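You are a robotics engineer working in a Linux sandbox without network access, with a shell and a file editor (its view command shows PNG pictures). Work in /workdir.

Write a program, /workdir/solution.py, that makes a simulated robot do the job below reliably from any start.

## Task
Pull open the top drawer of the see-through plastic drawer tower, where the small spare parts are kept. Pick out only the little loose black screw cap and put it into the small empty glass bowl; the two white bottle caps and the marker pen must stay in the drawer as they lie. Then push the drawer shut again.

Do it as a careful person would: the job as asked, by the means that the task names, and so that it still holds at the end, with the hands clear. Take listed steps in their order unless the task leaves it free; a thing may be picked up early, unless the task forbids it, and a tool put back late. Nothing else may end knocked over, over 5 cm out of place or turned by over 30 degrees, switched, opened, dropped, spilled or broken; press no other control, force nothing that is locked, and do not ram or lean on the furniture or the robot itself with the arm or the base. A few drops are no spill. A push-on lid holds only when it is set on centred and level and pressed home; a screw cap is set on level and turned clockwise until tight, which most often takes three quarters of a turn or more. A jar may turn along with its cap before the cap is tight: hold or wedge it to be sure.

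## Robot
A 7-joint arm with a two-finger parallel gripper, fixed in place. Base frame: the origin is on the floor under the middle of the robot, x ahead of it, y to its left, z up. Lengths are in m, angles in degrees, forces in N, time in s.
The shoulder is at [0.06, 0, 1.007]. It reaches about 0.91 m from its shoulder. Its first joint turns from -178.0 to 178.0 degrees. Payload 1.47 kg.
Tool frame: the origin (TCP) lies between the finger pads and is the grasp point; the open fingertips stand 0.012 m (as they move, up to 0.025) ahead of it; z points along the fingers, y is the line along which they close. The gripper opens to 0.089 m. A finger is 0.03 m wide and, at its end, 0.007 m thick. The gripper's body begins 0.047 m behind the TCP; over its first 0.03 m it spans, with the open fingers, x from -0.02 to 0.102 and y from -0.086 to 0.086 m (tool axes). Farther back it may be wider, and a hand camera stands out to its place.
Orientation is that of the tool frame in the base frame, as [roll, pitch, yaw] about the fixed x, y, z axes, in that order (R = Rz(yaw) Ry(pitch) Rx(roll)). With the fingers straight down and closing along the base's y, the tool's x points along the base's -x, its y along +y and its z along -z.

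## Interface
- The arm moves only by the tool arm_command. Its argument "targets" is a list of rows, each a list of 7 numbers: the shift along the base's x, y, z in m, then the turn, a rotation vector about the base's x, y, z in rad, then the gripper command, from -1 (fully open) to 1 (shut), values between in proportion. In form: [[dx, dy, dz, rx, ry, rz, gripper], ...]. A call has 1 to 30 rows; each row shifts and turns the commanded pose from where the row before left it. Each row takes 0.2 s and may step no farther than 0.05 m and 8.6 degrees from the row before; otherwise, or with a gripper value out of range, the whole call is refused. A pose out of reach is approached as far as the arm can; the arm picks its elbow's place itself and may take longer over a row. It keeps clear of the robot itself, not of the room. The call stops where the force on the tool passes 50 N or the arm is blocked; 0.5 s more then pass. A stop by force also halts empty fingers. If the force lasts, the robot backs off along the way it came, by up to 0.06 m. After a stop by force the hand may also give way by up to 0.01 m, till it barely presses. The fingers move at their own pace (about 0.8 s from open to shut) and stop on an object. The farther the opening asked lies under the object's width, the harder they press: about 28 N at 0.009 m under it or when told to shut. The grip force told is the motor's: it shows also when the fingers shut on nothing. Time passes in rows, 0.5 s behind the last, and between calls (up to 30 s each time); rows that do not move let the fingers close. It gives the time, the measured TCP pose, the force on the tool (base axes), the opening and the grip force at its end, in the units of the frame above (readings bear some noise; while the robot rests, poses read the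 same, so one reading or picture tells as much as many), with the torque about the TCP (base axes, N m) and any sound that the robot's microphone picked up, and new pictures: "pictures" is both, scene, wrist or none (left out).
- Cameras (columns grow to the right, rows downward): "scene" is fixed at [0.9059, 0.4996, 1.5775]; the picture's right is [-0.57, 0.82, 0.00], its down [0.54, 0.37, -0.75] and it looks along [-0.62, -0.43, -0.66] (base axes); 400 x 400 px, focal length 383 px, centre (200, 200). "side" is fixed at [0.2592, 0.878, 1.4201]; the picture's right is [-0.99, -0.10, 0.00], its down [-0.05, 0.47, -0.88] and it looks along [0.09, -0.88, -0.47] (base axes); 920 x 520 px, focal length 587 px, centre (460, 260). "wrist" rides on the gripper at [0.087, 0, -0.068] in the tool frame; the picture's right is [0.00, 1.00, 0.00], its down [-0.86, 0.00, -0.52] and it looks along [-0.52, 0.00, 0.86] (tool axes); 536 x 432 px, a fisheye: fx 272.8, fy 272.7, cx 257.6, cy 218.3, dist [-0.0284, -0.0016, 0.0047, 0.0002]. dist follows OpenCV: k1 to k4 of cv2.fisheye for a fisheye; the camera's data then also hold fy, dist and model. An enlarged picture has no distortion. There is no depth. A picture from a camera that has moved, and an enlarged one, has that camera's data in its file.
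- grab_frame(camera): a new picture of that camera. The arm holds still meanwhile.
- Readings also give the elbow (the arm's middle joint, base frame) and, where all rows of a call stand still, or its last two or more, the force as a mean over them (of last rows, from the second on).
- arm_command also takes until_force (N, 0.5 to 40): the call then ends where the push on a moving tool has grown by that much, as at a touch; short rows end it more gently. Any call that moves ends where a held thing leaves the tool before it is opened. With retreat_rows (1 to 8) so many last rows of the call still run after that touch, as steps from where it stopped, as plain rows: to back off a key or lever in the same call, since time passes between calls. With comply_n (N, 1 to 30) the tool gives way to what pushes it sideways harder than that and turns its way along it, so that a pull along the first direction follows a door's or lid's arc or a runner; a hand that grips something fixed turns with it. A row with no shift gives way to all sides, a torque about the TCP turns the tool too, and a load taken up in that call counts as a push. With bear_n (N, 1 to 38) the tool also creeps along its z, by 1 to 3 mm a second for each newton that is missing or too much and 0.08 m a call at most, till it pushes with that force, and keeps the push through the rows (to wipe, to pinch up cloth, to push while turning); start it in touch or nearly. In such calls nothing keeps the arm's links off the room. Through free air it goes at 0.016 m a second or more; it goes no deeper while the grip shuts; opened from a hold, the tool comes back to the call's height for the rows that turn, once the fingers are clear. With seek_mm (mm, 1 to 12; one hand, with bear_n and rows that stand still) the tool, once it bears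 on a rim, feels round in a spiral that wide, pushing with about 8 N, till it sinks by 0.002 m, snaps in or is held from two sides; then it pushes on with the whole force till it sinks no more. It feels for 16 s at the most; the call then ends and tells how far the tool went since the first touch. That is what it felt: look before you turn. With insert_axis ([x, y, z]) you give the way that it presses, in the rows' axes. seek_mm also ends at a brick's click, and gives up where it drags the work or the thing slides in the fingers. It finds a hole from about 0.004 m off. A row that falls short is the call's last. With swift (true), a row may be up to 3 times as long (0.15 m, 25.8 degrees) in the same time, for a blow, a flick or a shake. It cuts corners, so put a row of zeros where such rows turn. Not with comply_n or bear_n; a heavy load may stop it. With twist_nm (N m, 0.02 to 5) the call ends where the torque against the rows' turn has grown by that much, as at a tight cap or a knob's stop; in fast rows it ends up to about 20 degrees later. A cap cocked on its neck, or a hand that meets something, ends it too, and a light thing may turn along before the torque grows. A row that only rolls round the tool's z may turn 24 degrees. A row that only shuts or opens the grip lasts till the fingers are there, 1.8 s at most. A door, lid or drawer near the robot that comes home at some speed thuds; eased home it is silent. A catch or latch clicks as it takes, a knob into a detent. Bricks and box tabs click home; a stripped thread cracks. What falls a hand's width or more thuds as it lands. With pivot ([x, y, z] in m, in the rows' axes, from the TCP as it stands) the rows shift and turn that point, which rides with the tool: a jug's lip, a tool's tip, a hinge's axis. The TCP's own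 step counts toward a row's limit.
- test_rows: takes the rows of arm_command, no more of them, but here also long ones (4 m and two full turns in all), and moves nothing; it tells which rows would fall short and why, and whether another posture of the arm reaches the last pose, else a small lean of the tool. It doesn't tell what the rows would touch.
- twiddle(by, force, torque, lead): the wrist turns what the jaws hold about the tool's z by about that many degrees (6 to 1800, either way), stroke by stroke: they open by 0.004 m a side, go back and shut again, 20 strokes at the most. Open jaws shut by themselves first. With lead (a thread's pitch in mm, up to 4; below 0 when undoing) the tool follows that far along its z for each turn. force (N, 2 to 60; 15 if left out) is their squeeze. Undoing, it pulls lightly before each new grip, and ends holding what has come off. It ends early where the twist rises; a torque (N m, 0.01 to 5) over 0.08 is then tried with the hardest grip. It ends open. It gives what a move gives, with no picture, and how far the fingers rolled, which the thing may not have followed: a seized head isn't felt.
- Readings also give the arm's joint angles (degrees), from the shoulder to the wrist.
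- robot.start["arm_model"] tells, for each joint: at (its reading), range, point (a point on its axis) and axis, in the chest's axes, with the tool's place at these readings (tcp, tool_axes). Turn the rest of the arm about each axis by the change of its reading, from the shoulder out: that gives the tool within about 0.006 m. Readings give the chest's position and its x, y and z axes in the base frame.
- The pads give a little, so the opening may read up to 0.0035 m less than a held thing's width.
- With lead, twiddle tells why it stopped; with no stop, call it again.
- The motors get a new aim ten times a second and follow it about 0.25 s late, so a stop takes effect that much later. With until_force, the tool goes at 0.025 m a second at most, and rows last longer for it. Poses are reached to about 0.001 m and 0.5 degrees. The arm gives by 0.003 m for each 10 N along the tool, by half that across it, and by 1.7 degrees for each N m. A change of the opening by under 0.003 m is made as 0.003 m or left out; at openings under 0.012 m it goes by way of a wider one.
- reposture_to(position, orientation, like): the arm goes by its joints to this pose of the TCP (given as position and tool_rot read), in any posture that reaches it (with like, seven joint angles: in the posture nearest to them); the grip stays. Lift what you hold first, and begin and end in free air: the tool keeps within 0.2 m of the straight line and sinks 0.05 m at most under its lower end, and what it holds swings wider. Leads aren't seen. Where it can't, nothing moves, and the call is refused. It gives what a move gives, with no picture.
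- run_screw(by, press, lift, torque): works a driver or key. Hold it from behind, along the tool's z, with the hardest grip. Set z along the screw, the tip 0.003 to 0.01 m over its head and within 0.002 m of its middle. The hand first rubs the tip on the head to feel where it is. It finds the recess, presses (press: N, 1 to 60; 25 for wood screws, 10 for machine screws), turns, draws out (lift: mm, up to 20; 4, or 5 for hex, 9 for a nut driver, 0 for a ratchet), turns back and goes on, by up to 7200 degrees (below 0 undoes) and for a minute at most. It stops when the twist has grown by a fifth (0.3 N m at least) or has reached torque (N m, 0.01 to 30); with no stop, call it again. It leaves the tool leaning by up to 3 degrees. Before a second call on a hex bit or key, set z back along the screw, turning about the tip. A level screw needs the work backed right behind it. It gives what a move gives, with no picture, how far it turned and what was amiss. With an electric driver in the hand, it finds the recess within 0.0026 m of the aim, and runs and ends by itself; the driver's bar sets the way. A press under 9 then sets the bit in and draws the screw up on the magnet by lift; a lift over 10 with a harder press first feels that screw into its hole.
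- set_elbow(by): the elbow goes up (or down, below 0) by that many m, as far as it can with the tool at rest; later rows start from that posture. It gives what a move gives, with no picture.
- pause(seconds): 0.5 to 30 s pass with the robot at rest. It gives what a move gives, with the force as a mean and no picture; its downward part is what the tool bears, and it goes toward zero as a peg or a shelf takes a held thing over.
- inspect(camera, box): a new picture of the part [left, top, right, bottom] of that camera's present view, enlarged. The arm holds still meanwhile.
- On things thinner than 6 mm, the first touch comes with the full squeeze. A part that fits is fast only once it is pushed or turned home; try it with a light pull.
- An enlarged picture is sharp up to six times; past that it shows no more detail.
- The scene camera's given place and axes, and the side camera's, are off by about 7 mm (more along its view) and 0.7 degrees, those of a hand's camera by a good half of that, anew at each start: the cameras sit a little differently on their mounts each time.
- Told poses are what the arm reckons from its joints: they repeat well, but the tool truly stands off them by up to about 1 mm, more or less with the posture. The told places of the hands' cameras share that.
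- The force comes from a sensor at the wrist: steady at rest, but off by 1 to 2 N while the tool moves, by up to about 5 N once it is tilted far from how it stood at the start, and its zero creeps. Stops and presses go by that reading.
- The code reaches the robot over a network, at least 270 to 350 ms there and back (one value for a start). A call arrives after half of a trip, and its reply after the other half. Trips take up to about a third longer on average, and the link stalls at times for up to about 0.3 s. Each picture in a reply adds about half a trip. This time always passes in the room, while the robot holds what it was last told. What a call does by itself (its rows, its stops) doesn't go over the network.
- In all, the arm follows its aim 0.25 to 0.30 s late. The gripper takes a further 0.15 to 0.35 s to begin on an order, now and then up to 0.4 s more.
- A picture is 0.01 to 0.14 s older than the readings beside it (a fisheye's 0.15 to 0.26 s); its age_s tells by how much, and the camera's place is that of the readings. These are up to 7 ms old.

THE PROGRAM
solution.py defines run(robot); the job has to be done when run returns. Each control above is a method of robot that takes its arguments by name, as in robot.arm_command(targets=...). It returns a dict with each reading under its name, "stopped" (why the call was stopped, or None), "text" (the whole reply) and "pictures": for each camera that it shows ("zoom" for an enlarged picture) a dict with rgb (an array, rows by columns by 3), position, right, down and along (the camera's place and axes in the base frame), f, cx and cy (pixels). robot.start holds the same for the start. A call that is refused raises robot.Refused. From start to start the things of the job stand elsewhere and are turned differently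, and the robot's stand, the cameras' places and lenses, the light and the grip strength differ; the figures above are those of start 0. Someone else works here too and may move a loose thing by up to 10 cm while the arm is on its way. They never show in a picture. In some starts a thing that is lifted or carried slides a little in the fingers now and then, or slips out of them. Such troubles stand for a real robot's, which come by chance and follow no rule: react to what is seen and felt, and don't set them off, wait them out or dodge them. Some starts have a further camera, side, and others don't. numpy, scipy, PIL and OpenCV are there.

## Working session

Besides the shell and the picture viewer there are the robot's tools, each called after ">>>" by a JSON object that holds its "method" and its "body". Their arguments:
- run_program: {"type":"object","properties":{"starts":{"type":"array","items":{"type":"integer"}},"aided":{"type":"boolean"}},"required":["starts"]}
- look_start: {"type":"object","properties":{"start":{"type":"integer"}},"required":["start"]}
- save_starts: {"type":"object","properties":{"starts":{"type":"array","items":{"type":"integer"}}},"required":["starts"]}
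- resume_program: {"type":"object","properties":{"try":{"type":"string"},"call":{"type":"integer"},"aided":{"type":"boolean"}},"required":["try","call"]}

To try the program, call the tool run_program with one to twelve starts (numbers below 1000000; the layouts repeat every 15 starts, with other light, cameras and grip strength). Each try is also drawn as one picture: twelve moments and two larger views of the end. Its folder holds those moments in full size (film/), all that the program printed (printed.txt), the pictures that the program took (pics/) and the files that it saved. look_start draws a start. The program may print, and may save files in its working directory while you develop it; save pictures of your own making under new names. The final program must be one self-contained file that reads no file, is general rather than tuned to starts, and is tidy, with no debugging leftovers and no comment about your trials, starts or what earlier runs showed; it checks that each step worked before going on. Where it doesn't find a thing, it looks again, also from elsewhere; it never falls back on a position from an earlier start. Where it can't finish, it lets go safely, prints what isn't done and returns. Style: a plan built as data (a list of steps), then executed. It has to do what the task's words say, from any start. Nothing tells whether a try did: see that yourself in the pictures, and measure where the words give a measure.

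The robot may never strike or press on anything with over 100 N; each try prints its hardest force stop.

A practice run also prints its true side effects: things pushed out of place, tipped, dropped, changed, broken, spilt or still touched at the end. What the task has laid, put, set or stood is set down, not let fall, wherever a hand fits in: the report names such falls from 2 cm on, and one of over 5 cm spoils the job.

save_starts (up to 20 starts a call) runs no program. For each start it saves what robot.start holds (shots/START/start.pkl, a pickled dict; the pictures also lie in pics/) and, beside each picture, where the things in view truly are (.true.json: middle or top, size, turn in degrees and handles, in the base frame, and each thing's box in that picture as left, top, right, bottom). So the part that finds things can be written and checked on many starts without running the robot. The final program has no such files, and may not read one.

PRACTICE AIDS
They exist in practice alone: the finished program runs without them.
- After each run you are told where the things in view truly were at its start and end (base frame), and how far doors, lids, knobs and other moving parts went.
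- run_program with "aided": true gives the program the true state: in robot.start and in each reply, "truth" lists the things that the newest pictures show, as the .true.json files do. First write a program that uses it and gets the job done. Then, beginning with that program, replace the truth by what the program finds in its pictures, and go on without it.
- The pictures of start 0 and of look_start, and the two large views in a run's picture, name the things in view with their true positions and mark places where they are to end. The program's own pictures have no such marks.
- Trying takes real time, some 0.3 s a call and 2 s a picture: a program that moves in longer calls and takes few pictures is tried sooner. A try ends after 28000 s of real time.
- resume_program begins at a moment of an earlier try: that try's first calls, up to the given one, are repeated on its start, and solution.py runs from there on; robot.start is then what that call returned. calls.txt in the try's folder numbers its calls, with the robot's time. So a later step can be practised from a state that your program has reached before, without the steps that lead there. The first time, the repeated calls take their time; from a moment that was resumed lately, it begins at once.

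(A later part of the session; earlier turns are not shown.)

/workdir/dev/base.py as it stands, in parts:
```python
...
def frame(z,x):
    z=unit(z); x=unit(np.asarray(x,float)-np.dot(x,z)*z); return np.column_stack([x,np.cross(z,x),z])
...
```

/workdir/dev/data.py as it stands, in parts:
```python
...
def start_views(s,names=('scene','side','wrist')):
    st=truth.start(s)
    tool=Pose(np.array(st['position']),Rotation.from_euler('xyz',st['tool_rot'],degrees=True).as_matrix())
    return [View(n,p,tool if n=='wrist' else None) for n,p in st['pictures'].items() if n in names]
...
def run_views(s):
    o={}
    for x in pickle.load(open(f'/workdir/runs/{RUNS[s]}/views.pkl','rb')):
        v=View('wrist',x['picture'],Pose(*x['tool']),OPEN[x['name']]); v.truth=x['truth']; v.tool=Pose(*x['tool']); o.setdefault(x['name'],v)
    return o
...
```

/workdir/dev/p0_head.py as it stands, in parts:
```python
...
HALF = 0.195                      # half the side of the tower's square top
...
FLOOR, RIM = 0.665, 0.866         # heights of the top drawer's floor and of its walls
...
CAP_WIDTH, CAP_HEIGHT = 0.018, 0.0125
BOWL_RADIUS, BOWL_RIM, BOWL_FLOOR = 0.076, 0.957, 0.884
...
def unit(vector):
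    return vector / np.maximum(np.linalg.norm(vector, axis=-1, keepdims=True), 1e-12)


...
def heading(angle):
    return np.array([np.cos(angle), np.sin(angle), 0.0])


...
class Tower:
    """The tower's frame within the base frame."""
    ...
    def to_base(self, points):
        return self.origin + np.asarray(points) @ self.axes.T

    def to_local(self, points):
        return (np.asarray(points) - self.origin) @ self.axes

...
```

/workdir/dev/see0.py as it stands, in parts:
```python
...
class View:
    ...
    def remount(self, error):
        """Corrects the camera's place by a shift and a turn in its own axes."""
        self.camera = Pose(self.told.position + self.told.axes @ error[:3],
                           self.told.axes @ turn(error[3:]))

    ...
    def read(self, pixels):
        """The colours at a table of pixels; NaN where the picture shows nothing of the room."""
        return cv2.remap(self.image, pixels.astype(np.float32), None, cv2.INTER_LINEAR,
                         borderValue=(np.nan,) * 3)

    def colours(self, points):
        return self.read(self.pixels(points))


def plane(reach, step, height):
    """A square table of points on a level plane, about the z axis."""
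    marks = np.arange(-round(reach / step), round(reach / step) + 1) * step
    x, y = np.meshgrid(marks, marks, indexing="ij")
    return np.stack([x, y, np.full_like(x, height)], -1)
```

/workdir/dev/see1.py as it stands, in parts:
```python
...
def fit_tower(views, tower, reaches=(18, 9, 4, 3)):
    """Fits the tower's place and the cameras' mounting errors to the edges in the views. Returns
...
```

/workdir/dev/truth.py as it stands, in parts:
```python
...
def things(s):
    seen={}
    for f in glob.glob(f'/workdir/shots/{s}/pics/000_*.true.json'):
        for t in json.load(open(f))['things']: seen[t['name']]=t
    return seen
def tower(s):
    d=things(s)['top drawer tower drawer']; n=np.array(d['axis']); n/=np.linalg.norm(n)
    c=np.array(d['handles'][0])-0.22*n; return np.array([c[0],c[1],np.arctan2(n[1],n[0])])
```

View /tmp/m1.png

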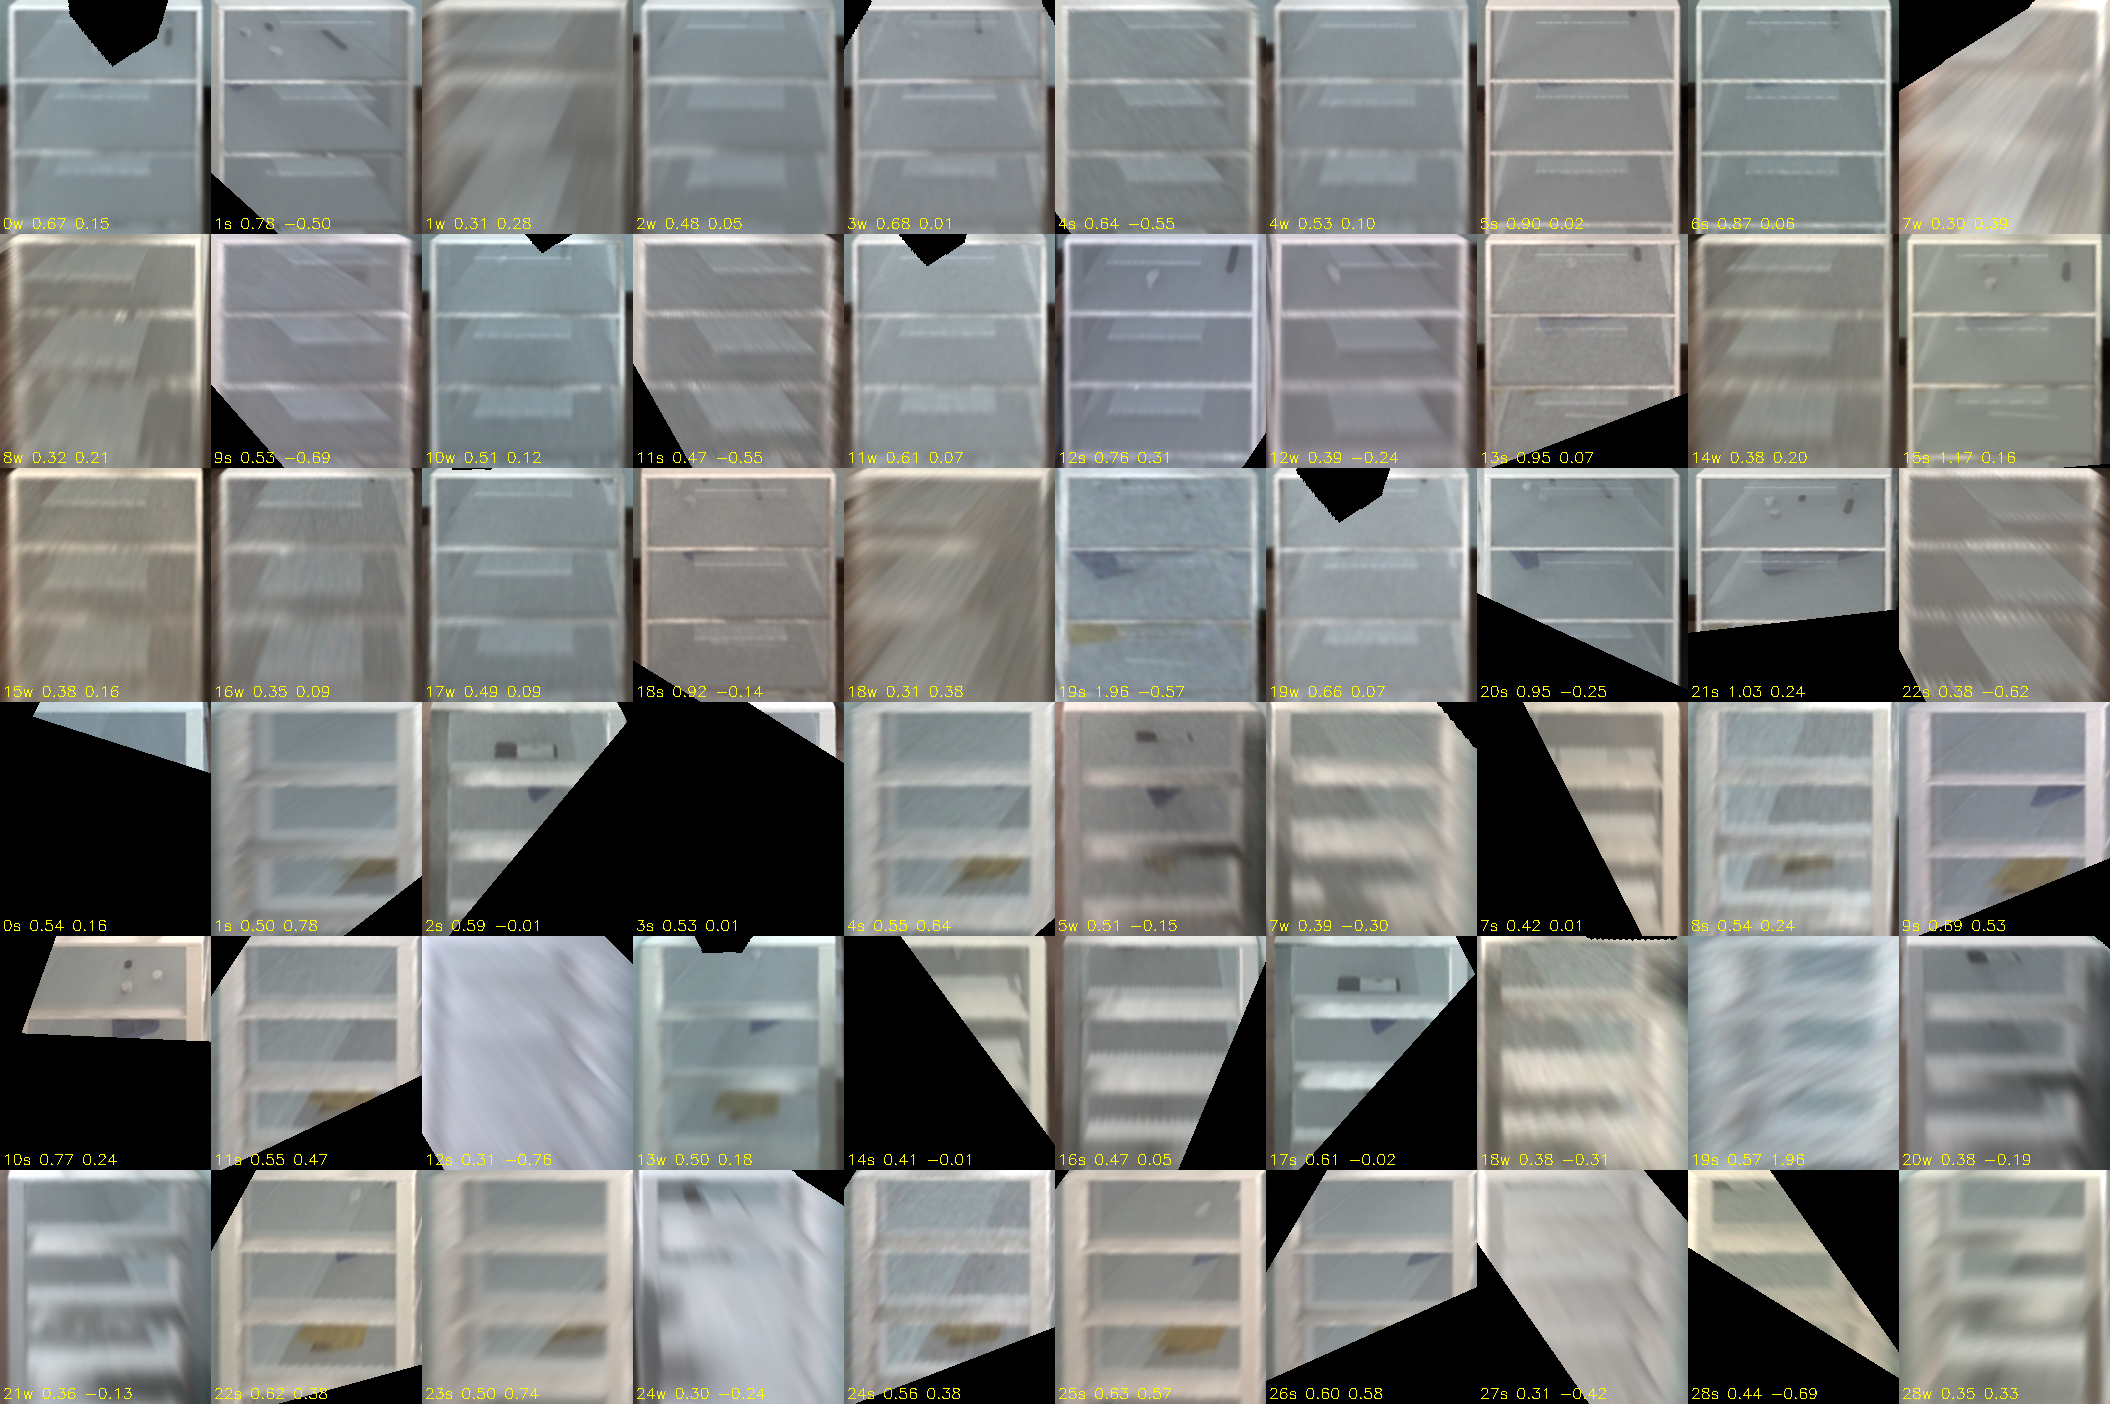

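```bash
cd /workdir && cat > dev/t_front.py <<'E'
import sys,time
for f in ('p0_head','see0','see1','data'): exec(open(f'/workdir/dev/{f}.py').read())
np.set_printoptions(precision=2,suppress=True,linewidth=200)
def grid(x,y,z): return np.stack(np.broadcast_arrays(x,y,z),-1).astype(float)
def cues(v,F):
    e=F.to_local(v.camera.position)
    w=np.clip(unit(e-(HALF,0,.7))[0]/.4,0,1)
    z=np.r_[np.linspace(.72,.85,8),np.linspace(.5,.62,8)][:,None]
    posts=np.vstack([v.colours(F.to_base(grid(HALF,sd*np.array([.188,.167,.135]),z)))@TONE for sd in (1,-1)])
    y=np.linspace(-.13,.13,16)[:,None]
    rails=np.vstack([v.colours(F.to_base(grid(HALF,y,h+np.array([0,.022,-.022]))))@TONE for h in (.655,.437)])
    f=lambda t: np.nan_to_num(np.tanh((t[:,0]-2*t[:,1]+t[:,2])/.1)).mean()*w
    y=np.r_[np.linspace(-.7,-.25,16),np.linspace(.25,.7,16)][:,None]
    P=grid(np.array([-HALF-.02,-HALF+.06]),y,np.array([.2,0]))
    t=v.colours(F.to_base(P)).mean(-1)
    wall=np.nan_to_num(np.tanh((t[:,0]-t[:,1])/.4)).mean()
    return np.array([f(posts),f(rails),wall])
for s in range(55):
    V=start_views(s,('scene','wrist')); T,E,sh=fit_tower(V,Tower(*truth.tower(s)))
    C=np.array([sum(cues(v,Tower(*T.place[:2],T.place[2]+q*np.pi/2)) for v in V) for q in range(4)])
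    face=C[:,:2].sum(1); face=face+face[[2,3,0,1]]-face[[1,2,3,0]]-face[[3,0,1,2]]
    print(s,C[:,0],C[:,1],C[:,2],round(face[0],2))
E
python dev/t_front.py
```

```text
0 [ 0.99  0.    0.   -0.2 ] [0.82 0.   0.   0.  ] [ 0.8   0.03  0.11 -0.06] 2.01
1 [ 0.99  0.12  0.   -0.59] [ 0.47  0.05  0.   -0.38] [ 0.62 -0.01 -0.25 -0.01] 2.27
2 [0.62 0.19 0.   0.  ] [ 0.54 -0.55  0.    0.  ] [ 0.64  0.1   0.11 -0.27] 1.52
3 [ 0.5   0.    0.   -0.11] [0.87 0.   0.   0.  ] [ 0.26  0.14  0.02 -0.07] 1.49
4 [ 1.92  0.    0.   -0.77] [ 1.64  0.    0.   -0.73] [ 0.59  0.18 -0.04  0.37] 5.06
5 [ 0.91 -0.61  0.    0.  ] [ 0.97 -0.54  0.    0.  ] [1.2  0.36 0.17 0.24] 3.03
6 [0.98 0.02 0.   0.  ] [0.99 0.09 0.   0.  ] [ 1.17 -0.09  0.17  0.24] 1.86
7 [ 0.11 -0.39  0.   -0.28] [-0.1  -0.68  0.   -0.26] [ 0.4   0.33 -0.11 -0.28] 1.61
8 [ 0.34  0.01  0.   -0.73] [ 0.08 -0.02  0.   -0.69] [ 0.43 -0.19 -0.61 -0.36] 1.85
9 [ 0.55  0.03  0.   -1.  ] [ 0.59  0.09  0.   -0.99] [ 0.66 -0.05 -0.37 -0.22] 3.01
10 [ 0.71  0.    0.   -0.31] [ 0.93  0.    0.   -0.48] [ 0.77  0.07 -0.41 -0.09] 2.43
11 [ 1.48  0.    0.   -0.69] [ 1.28  0.    0.   -0.78] [ 0.58  0.08 -0.07  0.22] 4.23
12 [1.64 0.07 0.   0.03] [-0.3   0.03  0.   -0.01] [ 0.89 -0.14 -0.01 -0.24] 1.22
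13 [ 0.84  0.    0.   -0.94] [ 0.81  0.    0.   -0.89] [ 1.09  0.07 -0.52  0.  ] 3.48
14 [ 0.67  0.    0.   -0.25] [-0.02 -0.    0.   -0.1 ] [ 0.84 -0.1  -0.09 -0.51] 1.0
15 [1.65 0.   0.   0.  ] [0.59 0.   0.   0.  ] [ 1.28 -0.09 -0.22  0.04] 2.23
16 [ 0.45 -0.06  0.    0.  ] [ 0.01 -0.64  0.    0.  ] [ 0.83 -0.38  0.01  0.03] 1.16
17 [0.64 0.1  0.   0.  ] [ 0.87 -0.66  0.    0.  ] [ 0.7   0.09  0.1  -0.15] 2.06
18 [0.92 0.08 0.   0.  ] [ 0.64 -0.53  0.    0.  ] [ 0.98  0.36 -0.3  -0.02] 2.01
19 [ 1.9   0.    0.   -0.24] [ 1.18  0.    0.   -0.25] [ 1.6   0.04 -0.29  0.17] 3.57
20 [0.97 0.15 0.   0.  ] [ 0.54 -0.33  0.   -0.04] [ 0.42  0.16 -0.37  0.11] 1.72
21 [1.   0.18 0.   0.  ] [ 0.46 -0.23  0.    0.  ] [ 0.68  0.38 -0.03 -0.33] 1.52
22 [ 0.77 -0.    0.   -0.72] [ 0.05  0.02  0.   -0.97] [ 0.81 -0.06 -0.31 -0.08] 2.5
23 [ 1.46  0.    0.   -0.62] [ 0.7  0.   0.  -0.6] [ 0.56 -0.13 -0.16 -0.15] 3.38
24 [ 0.13 -0.14  0.   -0.7 ] [ 0.08 -0.16  0.   -0.68] [ 0.4  -0.05 -0.48  0.26] 1.88
25 [ 1.45  0.    0.   -0.94] [ 0.97  0.    0.   -0.94] [ 1.19  0.13 -0.12  0.06] 4.3
26 [ 1.4   0.    0.   -0.61] [ 1.57  0.    0.   -0.59] [ 1.09  0.06 -0.09 -0.2 ] 4.16
27 [ 0.84  0.05  0.   -0.03] [-0.96  0.05  0.    0.  ] [-0.2  -0.15 -0.18 -0.15] -0.19
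28 [ 0.81 -0.14  0.   -0.35] [ 0.48 -0.22  0.   -0.13] [ 0.58  0.12 -0.29 -0.05] 2.14
29 [ 0.97  0.    0.   -0.63] [ 0.61 -0.    0.   -0.65] [ 0.43  0.06 -0.48 -0.6 ] 2.84
30 [ 0.07  0.    0.   -0.25] [-0.24  0.    0.    0.  ] [ 0.6  -0.28 -0.68 -0.6 ] 0.08
31 [0.74 0.22 0.   0.  ] [ 0.51 -0.48  0.    0.  ] [ 0.69 -0.18  0.15  0.04] 1.51
32 [1.08 0.   0.   0.04] [0.77 0.   0.   0.08] [ 0.65 -0.06 -0.11 -0.26] 1.74
33 [ 1.42  0.    0.   -0.32] [ 1.21  0.    0.   -0.5 ] [ 0.86 -0.09 -0.07  0.11] 3.45
34 [ 0.15 -0.15  0.   -1.  ] [-0.27 -0.37  0.   -1.  ] [ 0.34  0.01 -0.54  0.02] 2.4
35 [ 1.07 -0.03  0.    0.  ] [ 0.25 -0.33  0.    0.  ] [ 1.23  0.07 -0.15 -0.44] 1.68
36 [ 1.99 -0.04  0.    0.  ] [1.49 0.05 0.   0.  ] [ 0.78  0.27 -0.13 -0.09] 3.48
37 [ 0.14 -0.4   0.   -0.37] [-0.09 -0.78  0.   -0.47] [ 0.5   0.36 -0.16 -0.33] 2.07
38 [ 0.75  0.05  0.   -1.  ] [ 0.43 -0.05  0.   -0.99] [ 0.75 -0.03 -0.26 -0.58] 3.17
39 [1.46 0.   0.   0.  ] [0.99 0.   0.   0.  ] [ 0.91  0.18 -0.02 -0.05] 2.44
40 [ 0.16  0.04  0.   -0.12] [-0.18 -0.15  0.    0.  ] [ 0.29 -0.08 -0.13 -0.03] 0.22
41 [ 0.26  0.05  0.   -0.31] [-0.11 -0.03  0.    0.  ] [ 0.43 -0.22 -0.57 -0.36] 0.45
42 [ 0.96 -0.    0.    0.04] [-0.34 -0.    0.    0.27] [ 0.49 -0.11 -0.11 -0.26] 0.31
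43 [ 0.89  0.    0.   -0.76] [ 0.8  -0.33  0.   -0.8 ] [ 0.8  -0.01 -0.57  0.2 ] 3.58
44 [ 1.03 -0.52  0.   -0.57] [ 0.83 -0.71  0.   -0.58] [ 0.56  0.4  -0.34  0.13] 4.25
45 [ 0.31  0.02  0.   -0.15] [-0.27 -0.02  0.    0.  ] [ 0.84 -0.31 -0.13 -0.36] 0.19
46 [ 0.1  -0.01  0.    0.  ] [ 0.35 -0.37  0.    0.  ] [ 0.38  0.06 -0.06 -0.05] 0.83
47 [0.66 0.01 0.   0.  ] [ 0.43 -0.75  0.    0.  ] [ 0.85 -0.16  0.11 -0.36] 1.83
48 [0.1  0.37 0.   0.  ] [-0.04 -0.59  0.    0.  ] [ 0.66  0.    0.05 -0.13] 0.27
49 [ 0.8   0.    0.   -0.81] [ 0.47  0.    0.   -0.48] [ 1.02 -0.01 -0.41 -0.2 ] 2.56
50 [ 1.   -0.56  0.    0.  ] [ 0.7 -0.5  0.   0. ] [ 0.95  0.14  0.14 -0.33] 2.76
51 [ 0.14 -0.03  0.   -0.09] [-0.78 -0.09  0.    0.  ] [ 0.91 -0.36 -0.35 -0.12] -0.43
52 [1.94 0.01 0.   0.  ] [ 0.61 -0.01  0.    0.  ] [ 0.93 -0.   -0.05 -0.63] 2.55
53 [ 1.   -0.62  0.    0.  ] [ 0.23 -0.78  0.    0.  ] [ 0.85  0.43 -0.33  0.05] 2.63
54 [1.41 0.   0.   0.  ] [0.64 0.   0.   0.  ] [ 0.98 -0.04 -0.04 -0.24] 2.06
```

```bash
cd /workdir && cat > dev/see2.py <<'E'
def front_likeness(view, tower):
    """Near 1 where the face taken for the front shows the front's slim posts, below 0 where it
    shows the broad ones of a side."""
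    heights = np.r_[np.linspace(0.5, 0.62, 8), np.linspace(0.72, 0.85, 8)]
    probes = np.array([[(HALF, side * y, z) for y in (0.188, 0.167, 0.135)] for side in (1, -1) for z in heights])
    post, between, panel = (view.colours(tower.to_base(probes)) @ TONE).T
    facing = unit(tower.to_local(view.camera.position) - (HALF, 0, 0.7))[0]
    return np.clip(facing / 0.3, 0, 1) * np.nan_to_num(np.tanh((post - 2 * between + panel) / 0.1)).mean()


def find_rim(views, tower):
    """The bowl's middle on the tower, and the share of its dark rim that shows in the views."""
    step, reach = 0.002, 90
    margin = int(BOWL_RADIUS / step) + 5
    table = plane((reach + margin) * step, step, BOWL_RIM)
    angles = np.linspace(0, 2 * np.pi, 72, endpoint=False)
    score = 0
    for view in views:
        tone = view.colours(tower.to_base(table)) @ TONE
        for angle in angles:
            inner, rim, outer = (
                ndimage.shift(tone, -heading(angle)[:2] * (BOWL_RADIUS + by) / step, order=1)[margin:-margin, margin:-margin]
                for by in (-0.006, 0, 0.006))
            score = score + np.nan_to_num(np.tanh(np.maximum(np.minimum(inner, outer) - rim, 0) / 0.08))
    score = ndimage.gaussian_filter(score, 0.7) / len(angles)
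    best = np.unravel_index(score.argmax(), score.shape)
    return table[margin:-margin, margin:-margin][best] * (1, 1, 0), score[best], score


Blob = namedtuple("Blob", "place length width direction darkness whole")


def dark_blobs(view, tower, ground, low, high):
    """The small dark things that lie at a height within a rectangle of the tower's frame. Their
    sizes are told as from above, with the slant of the view taken off."""
    step = 0.001
    x, y = np.meshgrid(*(np.arange(a - 0.03, b + 0.03, step) for a, b in zip(low, high)), indexing="ij")
    table = np.stack([x, y, np.full_like(x, ground + CAP_HEIGHT / 2)], -1)
    tone = view.colours(tower.to_base(table)).mean(-1)
    hidden = np.isnan(tone)
    if hidden.all():
        return []
    tone = np.where(hidden, np.nanmedian(tone), tone)
    darkness = cv2.morphologyEx(tone, cv2.MORPH_BLACKHAT, np.ones((41, 41), np.uint8))
    disc = cv2.getStructuringElement(cv2.MORPH_ELLIPSE, (7, 7))
    darkness = cv2.morphologyEx(darkness, cv2.MORPH_OPEN, disc)
    labels, count = ndimage.label(darkness > 0.3)
    near_hidden = ndimage.binary_dilation(hidden, iterations=2)
    eye = tower.to_local(view.camera.position)
    blobs = []
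    for label in range(1, count + 1):
        cells = labels == label
        depth = darkness[cells].max()
        cells &= darkness > 0.6 * depth
        place = table[cells].mean(0)
        if (place[:2] < low).any() or (place[:2] > high).any():
            continue
        slant = CAP_HEIGHT * (place - eye)[:2] / (place - eye)[2]
        sizes, directions = np.linalg.eigh(np.cov(table[cells][:, :2].T) - np.outer(slant, slant) / 6)
        width, length = 4 * np.sqrt(np.abs(sizes))
        blobs.append(Blob(place, length, width, np.r_[directions[:, 1], 0], depth, not near_hidden[cells].any()))
    return blobs
E
cat > dev/t_obj.py <<'E'
import sys,time
for f in ('p0_head','see0','see1','see2','data'): exec(open(f'/workdir/dev/{f}.py').read())
np.set_printoptions(precision=1,suppress=True,linewidth=200)
def tr(v,name):
    for t in v.truth or []:
        if name in t['name']: return np.array(t['centre'])
mode=sys.argv[1]
for s in RUNS:
    R=run_views(s); V=start_views(s,['wrist','scene'])+[R[n] for n in ('front','oblique')]
    T,E,sh=fit_tower(V,Tower(*truth.tower(s)))
    for v in R.values(): v.remount(E['wrist'])
    t=truth.tower(s)
    print(s,'tower',Tower(*t).to_local(T.origin)[:2]*1000,np.degrees(T.place[2]-t[2]).round(2),E['wrist']*1000,[round(front_likeness(v,T),2) for v in V[2:]],np.round(sh,2).tolist())
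    if mode=='bowl':
      for n in ('front','oblique','bowl','placed','end'):
        t0=time.time(); p,sc,S=find_rim([R[n]],T); b=tr(R[n],'glass bowl')
        i,j=np.unravel_index(S.argmax(),S.shape); S[max(i-8,0):i+9,max(j-8,0):j+9]=0
        print('    ',n,f'{sc:.2f} {S.max():.2f}',None if b is None else (p-T.to_local(b))[:2]*1000,f'{time.time()-t0:.1f}')
    else:
      for n in ('drawer','drawer2','hover','placed'):
        c=tr(R[n],'vial cap'); c=T.to_local(c)
        B=dark_blobs(R[n],T,FLOOR,(0.12,-.176),(.495,.176)) if n!='placed' else dark_blobs(R[n],T,BOWL_FLOOR,(-.19,-.19),(.19,.19))
        print('    ',n,' | '.join(f'{(b.place-c)[:2]*1000} {b.length*1000:.0f}x{b.width*1000:.0f} d{b.darkness:.2f}{"" if b.whole else " cut"}' for b in B))
E
python dev/t_obj.py cap
```

```text
0 tower [ 0.7 -2.4] 0.05 [ 3.1 -4.6 -4.3 -2.4  6.5  1.6] [np.float64(0.95), np.float64(0.96)] [1.0, 1.0, 1.0, 0.97]
     drawer [-68.4 120.8] 18x2 d0.65 | [ -4.9 -81.7] 17x11 d0.31 | [-1.1 -2.2] 17x15 d1.01 | [ 41.1 119.2] 52x19 d0.98
     drawer2 [-68.8 120.5] 17x4 d0.54 | [-1.1 -2.3] 17x15 d1.26 | [ 40.8 119.1] 51x21 d0.98
     hover [-74.2 123.6] 14x24 d0.79 | [-21.7 102.6] 16x17 d0.33 | [ -7.1 -89. ] 12x9 d0.32 | [-0.7 -2. ] 20x18 d1.18 | [ 39.2 121.9] 55x18 d1.04 | [ 51.4 -48.9] 42x24 d0.38
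     placed [-1.8 -0.4] 20x17 d1.21 | [68.7 72.7] 82x10 d0.50
1 tower [2.  1.8] -0.14 [ 5.5  0.3  3.8 -5.2  8.2  2.7] [np.float64(0.37), np.float64(0.79)] [0.89, 0.81, 1.0, 0.97]
     drawer [-67.9 122.3] 19x7 d0.51 | [-1.   1.1] 17x15 d0.94 | [ 40.7 122.8] 49x18 d1.09
     drawer2 [-67.9 123.9] 16x4 d0.61 | [-1.   0.9] 16x15 d1.01 | [ 41.6 121.7] 50x19 d0.96
     hover [-0.5  1.4] 20x17 d1.17 | [ 40.8 126.2] 55x13 d1.10
     placed [-174.2 -102.8] 16x11 d0.32 | [2.1 1.9] 17x17 d1.24
2 tower [ 0.9 -0.1] -0.08 [ 3.6 -0.4  0.8 -2.9  5.9  2.5] [np.float64(0.92), np.float64(0.69)] [0.78, 0.99, 1.0, 1.0]
     drawer [-70.1 123. ] 16x3 d0.54 | [-0.8 -0.5] 16x15 d1.18 | [ 40. 122.] 50x18 d0.95
     drawer2 [-70.  123.5] 16x8 d0.57 | [-0.3 -0. ] 17x15 d1.22 | [ 40.4 121.6] 51x19 d1.04
     hover [-73.7 124. ] 13x25 d0.72 | [-17.8 104.2] 13x19 d0.31 | [-0.1 -1. ] 20x17 d1.12 | [ 39.5 123.4] 54x18 d0.90
     placed [-230.9 -131.4] 13x30 d0.37 cut | [-1.5  0.7] 19x17 d1.21 | [68.  54.9] 22x7 d0.43
3 tower [ 1.8 -0. ] -0.08 [-2.3  2.1 -0.7 -5.3 -1.5 -1.4] [np.float64(0.94), np.float64(0.98)] [1.0, 1.0, 1.0, 0.97]
     drawer [-68.2 122.4] 18x5 d0.59 | [ 0.1 -0.3] 18x16 d1.15 | [ 40.5 121.1] 50x20 d1.03
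     drawer2 [-69.2 121.1] 17x7 d0.64 | [-0.2 -0.9] 19x16 d1.01 | [ 38.7 120.9] 50x19 d1.22
     hover [-74.1 124.9] 14x23 d0.88 | [-14.3 -81.2] 23x11 d0.39 | [-0.5 -1.2] 21x18 d1.10 | [ 39.5 123.5] 55x19 d1.02 | [ 23.5 -63.8] 12x6 d0.39
     placed [-230.8 -125.8] 12x30 d0.38 cut | [-0.8 -0.5] 20x17 d1.19 | [59.3 72.8] 64x11 d0.56
4 tower [1.6 0.3] 0.2 [-4.4 -1.  -3.  -0.9  4.5  2.8] [np.float64(0.99), np.float64(1.0)] [0.97, 1.0, 1.0, 1.0]
     drawer [-70.  123.3] 17x11 d0.46 | [0.1 0.4] 18x16 d1.15 | [ 40.4 122.6] 52x19 d1.00
     drawer2 [-70.2 122.9] 16x13 d0.52 | [1.  0.2] 19x16 d1.19 | [ 39.6 121.3] 52x19 d1.20
     hover [-0.1  0.2] 20x17 d1.51 | [ 42.1 126.9] 51x18 d0.83 cut | [ 66.1 -47.5] 9x7 d0.37 | [185.9  16.2] 7x22 d0.30 cut
     placed [-0.3  1.7] 18x17 d1.29 | [ 63.5 -71.4] 13x2 d0.31 | [ 75.6 -64.5] 11x5 d0.31
5 tower [3.3 1.3] -0.14 [ 0.7 -3.  -1.2 -3.9  1.5  4.5] [np.float64(0.87), np.float64(0.97)] [1.0, 0.78, 1.0, 1.0]
     drawer [-69.6 123.7] 16x10 d0.38 | [0.1 0.8] 17x15 d1.17 | [ 40.1 122.7] 49x19 d0.82
     drawer2 [-70.1 123.3] 16x10 d0.43 | [0.1 1. ] 18x15 d1.16 | [ 39.2 122.7] 49x19 d0.84
     hover [0.1 0.3] 21x17 d1.22 | [ 43.  124.5] 48x17 d0.76 cut | [ 48.2 -39. ] 25x18 d0.32
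     placed [-75.7  10.5] 27x18 d0.40 | [0.2 0.2] 19x17 d1.18 | [ 59.6 -77.2] 104x13 d0.53 cut
7 tower [3.1 0.2] -0.17 [ 1.5 -1.4 -7.1 -3.9  0.4  1. ] [np.float64(0.98), np.float64(0.96)] [1.0, 0.94, 1.0, 0.94]
     drawer [-66.9 123.4] 17x6 d0.56 | [1.5 0.7] 18x16 d1.25 | [ 41.9 121.9] 50x20 d1.02
     drawer2 [-67.5 122.8] 17x8 d0.65 | [1.1 1.1] 19x16 d1.29 | [ 40.3 122.8] 50x18 d1.34
     hover [-72.4 126.3] 14x24 d0.87 | [-13.3 -83.7] 14x8 d0.35 | [0.8 0.3] 20x18 d1.20 | [ 41.1 124.9] 56x19 d1.03 | [ 36.6 -45.9] 7x7 d0.31 | [ 47.4 -42.3] 7x4 d0.30
     placed [-20.2 -95.4] 48x7 d0.35 | [0.8 0.7] 20x17 d1.18
8 tower [3.3 2.3] -0.13 [-3.2 -0.4 -8.7 -5.5 -2.2  1.4] [np.float64(0.86), np.float64(1.0)] [0.75, 0.73, 0.98, 0.97]
     drawer [-67.8 124.3] 17x8 d0.61 | [0.9 1.9] 17x16 d1.23 | [ 42.2 123.8] 54x19 d1.15
     drawer2 [-67.9 123.8] 17x9 d0.61 | [1.2 2.1] 18x16 d1.30 | [ 41.3 123.3] 52x20 d1.16 | [ 61.9 -49.5] 13x11 d0.35
     hover [0.6 1.1] 21x18 d1.32 | [ 44.8 125.9] 49x17 d1.07 cut
     placed [1.8 2.4] 17x17 d1.22
9 tower [-0.3 -0.7] -0.09 [-3.1 -0.2 -7.1  5.8  4.7  7.1] [np.float64(0.76), np.float64(0.97)] [1.0, 0.85, 1.0, 1.0]
     drawer [-71.  120.5] 19x6 d0.80 | [-1.8 -1.3] 19x16 d1.26 | [ 39.7 120.9] 53x19 d0.91
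     drawer2 [-70.7 122.3] 16x4 d0.81 | [-1.4 -1.4] 19x16 d1.28 | [ 39.1 120.1] 52x20 d0.96
     hover [-1.8 -2.1] 21x18 d1.18 | [ 38.5 122.3] 55x18 d0.90
     placed [-214.   244.4] 27x35 d0.35 cut | [-1.8 -0.2] 20x17 d1.20 | [60.4 81.1] 89x11 d0.46 | [ 69.8 280.1] 6x34 d0.37 cut
10 tower [2.2 0.5] -0.13 [ 3.3 -1.   5.   3.1  5.7 -2.5] [np.float64(0.83), np.float64(0.99)] [0.94, 1.0, 1.0, 0.85]
     drawer [-68.7 122.1] 17x6 d0.64 | [-0.3 -0.2] 19x16 d1.32 | [  9.2 -48.8] 24x6 d0.32 | [ 40.8 121.6] 53x19 d1.16
     drawer2 [-69.4 121.7] 17x5 d0.70 | [-0.3 -0.2] 19x16 d1.12 | [ 39.4 121.7] 52x18 d1.31
     hover [-75.2 127. ] 14x25 d0.96 | [-16.  -74.2] 14x11 d0.32 | [-0.9 -0. ] 21x18 d1.40 | [  8.6 107.6] 9x17 d0.37 | [ 39.9 125.8] 58x19 d1.12 | [ 20.3 -56.9] 25x4 d0.35
     placed [1.7 0.9] 19x17 d1.24
11 tower [ 0.5 -1.1] -0.06 [-0.5  0.8 -5.6 -0.1 -2.   2.6] [np.float64(0.83), np.float64(1.0)] [1.0, 0.98, 0.98, 1.0]
     drawer [-70.8 121.7] 17x11 d0.52 | [-0.7 -1.5] 18x16 d1.17 | [ 39.8 120.7] 53x19 d0.98
     drawer2 [-71.2 121.1] 17x11 d0.49 | [-0.8 -1.6] 19x16 d1.13 | [ 37.3 120. ] 50x18 d1.22
     hover [-77.3 124.5] 13x31 d0.72 | [-0.9 -1.9] 20x17 d1.58 | [ 39.  122.6] 59x19 d0.93
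     placed [-173.4  -74.1] 60x22 d0.34 cut | [-173.2 -180.8] 17x25 d0.30 | [-173.2 -147.8] 8x25 d0.30 | [-173.2 -128.3] 9x24 d0.31 | [-1.1  0.1] 20x17 d1.20 | [ 12.2 102.1] 7x16 d0.43 cut | [ 29.1 104.3] 18x10 d0.78 cut | [70.1 68.3] 79x11 d0.57 | [77.8 23.7] 6x5 d0.30
12 tower [ 2.3 -2.8] 0.18 [ -0.4   4.3   6.9 -10.7   1.9   7.1] [np.float64(0.87), np.float64(0.98)] [0.92, 1.0, 1.0, 0.98]
     drawer [-66.8 120.6] 19x8 d0.85 | [ 0.3 -1. ] 17x16 d0.97 | [ 42.4 120.8] 51x20 d1.00
     drawer2 [-80.8  96. ] 28x18 d0.40 | [-66.5 122.4] 18x4 d0.45 | [-0.1 -0.3] 17x16 d1.00 | [ 42.2 122. ] 50x19 d1.02
     hover [ 0.1 -0.5] 21x18 d1.16 | [ 41.6 125.2] 54x18 d0.97 cut
     placed [-102.9  -84.2] 12x16 d0.36 | [-100.9   48.7] 14x16 d0.36 cut | [-101.7  116.4] 24x17 d0.39 cut | [-100.8   12.2] 9x17 d0.33 | [-0.8 -1.4] 20x17 d1.14 | [ 45.6 266.3] 13x25 d0.80 cut | [ 58.6 -69.7] 6x6 d0.31
13 tower [ 5.1 -1.1] -0.04 [-0.3 -2.6  1.6 -4.   2.3 -4.2] [np.float64(0.83), np.float64(0.97)] [1.0, 0.98, 0.95, 1.0]
     drawer [-67.4 118.8] 18x9 d0.53 | [ 2.1 -2.9] 18x16 d1.10 | [ 40.4 118.5] 50x19 d0.92
     drawer2 [-67.5 119.4] 16x9 d0.52 | [ 2.3 -3.1] 18x16 d1.09 | [ 41.1 119.2] 49x18 d0.95
     hover [-74.5 168.8] 14x38 d0.31 | [-75.1 122.1] 13x31 d0.64 | [ 1.5 -3.2] 20x17 d1.42 | [ 39.7 121.2] 57x19 d0.93
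     placed [-109.1   -9.4] 14x26 d0.32 | [-28.6 105.1] 94x12 d0.40 | [ 1.8 -4.4] 21x18 d1.15
14 tower [1.3 0.4] -0.37 [-1.8  1.3  5.6 -3.7 -0.9 -0.5] [np.float64(0.79), np.float64(0.99)] [1.0, 0.91, 1.0, 1.0]
     drawer [-68.7 121.4] 18x6 d0.54 | [ 0.  -1.1] 18x16 d1.27 | [ 40.7 120.8] 50x20 d1.01
     drawer2 [-69.2 120.4] 18x5 d0.58 | [-0.4 -1.6] 19x16 d1.10 | [ 39.4 120.4] 50x18 d1.12
     hover [-74.3 124.8] 13x25 d0.84 | [-17.1 -70.2] 15x6 d0.38 | [-0.5 -1.2] 21x18 d1.20 | [ 21.1 -62.3] 14x2 d0.37 | [ 39.7 123.4] 55x19 d0.99
     placed [-149.4   29. ] 32x13 d0.47 | [-146.6 -196.5] 9x34 d0.32 cut | [-10.4 103.1] 105x15 d0.37 | [ -14.5 -111.8] 53x5 d0.36 | [-0.1 -0.6] 21x17 d1.20 | [ 17.4 -93.2] 18x7 d0.35
```

```bash
cd /workdir && python dev/t_obj.py bowl
```

```text
0 tower [ 0.7 -2.4] 0.05 [ 3.1 -4.6 -4.3 -2.4  6.5  1.6] [np.float64(0.95), np.float64(0.96)] [1.0, 1.0, 1.0, 0.97]
     front 0.53 0.18 [ 3.1 -2. ] 0.2
     oblique 0.21 0.10 [ 3.1 -4. ] 0.2
     bowl 0.60 0.14 [-2.9  0. ] 0.2
     placed 0.51 0.15 [-2.9  0. ] 0.2
     end 0.18 0.15 [-4.9 -2. ] 0.2
1 tower [2.  1.8] -0.14 [ 5.5  0.3  3.8 -5.2  8.2  2.7] [np.float64(0.37), np.float64(0.79)] [0.89, 0.81, 1.0, 0.97]
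     front 0.11 0.07 [4.9 2.8] 0.2
     oblique 0.13 0.07 [8.9 2.8] 0.2
     bowl 0.53 0.13 [2.9 2.8] 0.2
     placed 0.52 0.15 [2.9 2.8] 0.2
     end 0.14 0.11 [6.9 4.8] 0.2
2 tower [ 0.9 -0.1] -0.08 [ 3.6 -0.4  0.8 -2.9  5.9  2.5] [np.float64(0.92), np.float64(0.69)] [0.78, 0.99, 1.0, 1.0]
     front 0.24 0.09 [ 3.1 -1.1] 0.2
     oblique 0.05 0.05 [   5.1 -241.1] 0.2
     bowl 0.45 0.15 [-0.9  0.9] 0.2
     placed 0.42 0.14 [-0.9  0.9] 0.2
     end 0.19 0.14 [-4.9 -1.1] 0.2
3 tower [ 1.8 -0. ] -0.08 [-2.3  2.1 -0.7 -5.3 -1.5 -1.4] [np.float64(0.94), np.float64(0.98)] [1.0, 1.0, 1.0, 0.97]
     front 0.28 0.11 [ 6.  -0.1] 0.2
     oblique 0.06 0.06 [   6.  -208.1] 0.2
     bowl 0.50 0.15 [-2.  -0.1] 0.2
     placed 0.49 0.15 [-2.  -0.1] 0.2
     end 0.28 0.18 [ 2.  -2.1] 0.2
4 tower [1.6 0.3] 0.2 [-4.4 -1.  -3.  -0.9  4.5  2.8] [np.float64(0.99), np.float64(1.0)] [0.97, 1.0, 1.0, 1.0]
     front 0.26 0.10 [ 5.4 -0.4] 0.2
     oblique 0.22 0.11 [ 5.4 -0.4] 0.2
     bowl 0.56 0.15 [1.4 3.6] 0.2
     placed 0.62 0.17 [0.7 2.3] 0.2
     end 0.17 0.11 [-3.3  0.3] 0.2
5 tower [3.3 1.3] -0.14 [ 0.7 -3.  -1.2 -3.9  1.5  4.5] [np.float64(0.87), np.float64(0.97)] [1.0, 0.78, 1.0, 1.0]
     front 0.40 0.12 [4.7 2.1] 0.2
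     oblique 0.27 0.10 [4.7 0.1] 0.2
     bowl 0.50 0.19 [2.2 2.1] 0.2
     placed 0.51 0.15 [2.2 0.1] 0.2
     end 0.48 0.15 [4.2 2.1] 0.2
7 tower [3.1 0.2] -0.17 [ 1.5 -1.4 -7.1 -3.9  0.4  1. ] [np.float64(0.98), np.float64(0.96)] [1.0, 0.94, 1.0, 0.94]
     front 0.28 0.11 [5.2 1. ] 0.2
     oblique 0.38 0.10 [ 5.2 -1. ] 0.2
     bowl 0.64 0.16 [0.2 0.8] 0.2
     placed 0.52 0.15 [-1.8  0.8] 0.2
     end 0.19 0.14 [0.2 2.8] 0.2
8 tower [3.3 2.3] -0.13 [-3.2 -0.4 -8.7 -5.5 -2.2  1.4] [np.float64(0.86), np.float64(1.0)] [0.75, 0.73, 0.98, 0.97]
     front 0.13 0.09 [10.1  5.4] 0.2
     oblique 0.20 0.10 [10.1  1.4] 0.2
     bowl 0.50 0.17 [4.1 3.4] 0.2
     placed 0.50 0.17 [2.1 3.4] 0.2
     end 0.18 0.10 [10.1  5.4] 0.2
9 tower [-0.3 -0.7] -0.09 [-3.1 -0.2 -7.1  5.8  4.7  7.1] [np.float64(0.76), np.float64(0.97)] [1.0, 0.85, 1.0, 1.0]
     front 0.12 0.08 [-1.5  0.4] 0.2
     oblique 0.25 0.15 [ 2.5 -1.6] 0.2
     bowl 0.59 0.16 [-3.5  0.4] 0.2
     placed 0.58 0.12 [-3.5  0.4] 0.2
     end 0.13 0.11 [2.5 0.4] 0.2
10 tower [2.2 0.5] -0.13 [ 3.3 -1.   5.   3.1  5.7 -2.5] [np.float64(0.83), np.float64(0.99)] [0.94, 1.0, 1.0, 0.85]
     front 0.20 0.08 [6.1 0.5] 0.2
     oblique 0.22 0.10 [ 4.1 -1.5] 0.2
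     bowl 0.41 0.16 [2.1 2.5] 0.2
     placed 0.45 0.14 [2.1 2.5] 0.2
     end 0.20 0.08 [6.1 2.5] 0.2
11 tower [ 0.5 -1.1] -0.06 [-0.5  0.8 -5.6 -0.1 -2.   2.6] [np.float64(0.83), np.float64(1.0)] [1.0, 0.98, 0.98, 1.0]
     front 0.19 0.08 [ 5.8 -1.3] 0.2
     oblique 0.07 0.06 [  81.8 -209.3] 0.2
     bowl 0.50 0.17 [-2.2 -1.3] 0.2
     placed 0.48 0.16 [-2.2  0.7] 0.2
     end 0.20 0.11 [5.8 0.7] 0.2
12 tower [ 2.3 -2.8] 0.18 [ -0.4   4.3   6.9 -10.7   1.9   7.1] [np.float64(0.87), np.float64(0.98)] [0.92, 1.0, 1.0, 0.98]
     front 0.07 0.06 [ 83.9 -28.9] 0.2
     oblique 0.05 0.05 [261.9  59.1] 0.2
     bowl 0.49 0.16 [-0.1 -2.9] 0.2
     placed 0.48 0.16 [-0.1 -0.9] 0.2
     end 0.08 0.08 [137.9 -76.9] 0.2
13 tower [ 5.1 -1.1] -0.04 [-0.3 -2.6  1.6 -4.   2.3 -4.2] [np.float64(0.83), np.float64(0.97)] [1.0, 0.98, 0.95, 1.0]
     front 0.07 0.05 [ 89. -25.] 0.2
     oblique 0.05 0.04 [  1. 211.] 0.2
     bowl 0.46 0.15 [ 1. -3.] 0.2
     placed 0.48 0.18 [ 1. -4.] 0.2
     end 0.08 0.08 [139.  76.] 0.2
14 tower [1.3 0.4] -0.37 [-1.8  1.3  5.6 -3.7 -0.9 -0.5] [np.float64(0.79), np.float64(0.99)] [1.0, 0.91, 1.0, 1.0]
     front 0.11 0.10 [ 82.5 -20.5] 0.2
     oblique 0.07 0.06 [ 116.5 -178.5] 0.2
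     bowl 0.60 0.16 [ 0.5 -0.5] 0.2
     placed 0.51 0.16 [ 0.5 -0.5] 0.2
     end 0.13 0.11 [ 6.5 -0.5] 0.2
```

```bash
cd /workdir && cat > dev/t_rim.py <<'E'
import sys,time
for f in ('p0_head','see0','see1','see2','data'): exec(open(f'/workdir/dev/{f}.py').read())
np.set_printoptions(precision=2,suppress=True,linewidth=200)
def tr(v,name):
    for t in v.truth or []:
        if name in t['name']: return np.array(t['centre'])
D=[]
for s in RUNS:
    R=run_views(s); V=start_views(s,['wrist','scene'])+[R[n] for n in ('front','oblique')]
    T,E,sh=fit_tower(V,Tower(*truth.tower(s)))
    for v in R.values(): v.remount(E['wrist'])
    b0=np.array([v for k,v in truth.things(s).items() if 'glass bowl' in k][0]['centre'])
    D.append((T,[(R[n],tr(R[n],'glass bowl')) for n in ('bowl','placed')]+[(V[0],b0),(V[1],b0)]))
for BOWL_RIM in (.953,.955,.957):
  for BOWL_RADIUS in (.074,.0755,.077):
    o=[]
    for T,L in D:
        row=[]
        for v,b in L:
            p,sc,S=find_rim([v],T); row.append((sc,np.linalg.norm((p-T.to_local(b))[:2])*1000))
        o.append(row)
    o=np.array(o); print(BOWL_RIM,BOWL_RADIUS,o[...,0].mean(0),o[...,0].min(0),np.median(o[...,1],0),o[...,1].max(0))
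# wrong candidates
rng=np.random.default_rng(0)
for s in range(0,30,2):
    V=start_views(s,['wrist','scene']); t=truth.tower(s); o=[]
    for k in range(6):
        a=rng.uniform(0,6.28); d=rng.uniform(.08,.4)
        T,E,sh=fit_tower(V,Tower(t[0]+d*np.cos(a),t[1]+d*np.sin(a),t[2]+rng.choice([0,0,.3])))
        o.append(f'{np.linalg.norm(T.place[:2]-t[:2]):.2f}:{np.mean(sh):.2f}')
    print(s,o)
E
python dev/t_rim.py
```

```text
0.953 0.074 [0.44 0.43 0.46 0.22] [0.38 0.37 0.28 0.04] [2.13 2.1  3.51 4.23] [  5.87   5.04   7.65 284.81]
0.953 0.0755 [0.48 0.49 0.49 0.22] [0.4  0.41 0.32 0.04] [2.1  2.1  2.18 3.43] [  3.99   4.36   7.65 283.01]
0.953 0.077 [0.51 0.5  0.48 0.22] [0.41 0.42 0.32 0.04] [3.57 3.75 3.13 3.07] [  6.77   5.6    7.04 281.27]
0.955 0.074 [0.47 0.47 0.47 0.22] [0.4  0.39 0.3  0.04] [2.13 2.25 4.08 6.02] [  4.28   5.04   9.08 284.88]
0.955 0.0755 [0.5  0.51 0.49 0.22] [0.41 0.43 0.33 0.04] [1.78 2.32 3.17 4.55] [  5.14   5.04   7.09 283.07]
0.955 0.077 [0.52 0.5  0.48 0.22] [0.4  0.43 0.31 0.04] [3.56 2.97 2.18 3.51] [  6.77   4.8    5.12 281.27]
0.957 0.074 [0.5  0.5  0.47 0.22] [0.42 0.42 0.3  0.04] [2.13 2.25 5.91 8.28] [  7.11   6.44  11.07 284.88]
0.957 0.0755 [0.52 0.52 0.5  0.22] [0.42 0.43 0.33 0.04] [2.34 2.32 4.08 6.81] [  5.31   4.17   9.08 283.07]
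0.957 0.077 [0.5  0.47 0.47 0.22] [0.39 0.35 0.31 0.04] [3.28 3.26 3.33 5.48] [  6.82   6.77   7.09 281.39]
0 ['0.18:0.22', '0.43:0.07', '0.22:0.28', '0.40:0.14', '0.01:0.69', '0.38:0.03']
2 ['0.31:0.09', '0.22:0.15', '0.10:0.35', '0.29:0.14', '0.42:0.12', '0.28:0.13']
4 ['0.16:0.14', '0.23:0.17', '0.28:0.16', '0.25:0.12', '0.20:0.12', '0.21:0.17']
6 ['0.15:0.22', '0.32:0.14', '0.17:0.15', '0.20:0.08', '0.23:0.28', '0.04:0.35']
8 ['0.15:0.11', '0.15:0.18', '0.11:0.22', '0.10:0.10', '0.34:0.08', '0.20:0.27']
10 ['0.32:0.19', '0.23:0.16', '0.20:0.08', '0.13:0.17', '0.34:0.06', '0.28:0.33']
12 ['0.41:0.32', '0.38:0.42', '0.10:0.19', '0.37:0.21', '0.13:0.21', '0.14:0.15']
14 ['0.26:0.15', '0.36:0.10', '0.05:0.24', '0.36:0.19', '0.38:0.14', '0.12:0.48']
16 ['0.20:0.21', '0.18:0.19', '0.29:0.19', '0.23:0.17', '0.23:0.18', '0.18:0.24']
18 ['0.34:0.28', '0.18:0.28', '0.29:0.24', '0.22:0.12', '0.00:0.92', '0.34:0.25']
20 ['0.21:0.35', '0.16:0.26', '0.36:0.18', '0.02:0.40', '0.17:0.29', '0.35:0.21']
22 ['0.14:0.23', '0.21:0.32', '0.41:0.21', '0.36:0.11', '0.24:0.17', '0.28:0.19']
24 ['0.14:0.21', '0.26:0.22', '0.16:0.20', '0.29:0.21', '0.30:0.21', '0.38:0.21']
26 ['0.01:0.99', '0.24:0.34', '0.16:0.28', '0.28:0.22', '0.36:0.21', '0.28:0.23']
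28 ['0.27:0.28', '0.12:0.33', '0.36:0.11', '0.33:0.20', '0.07:0.37', '0.34:0.31']
```

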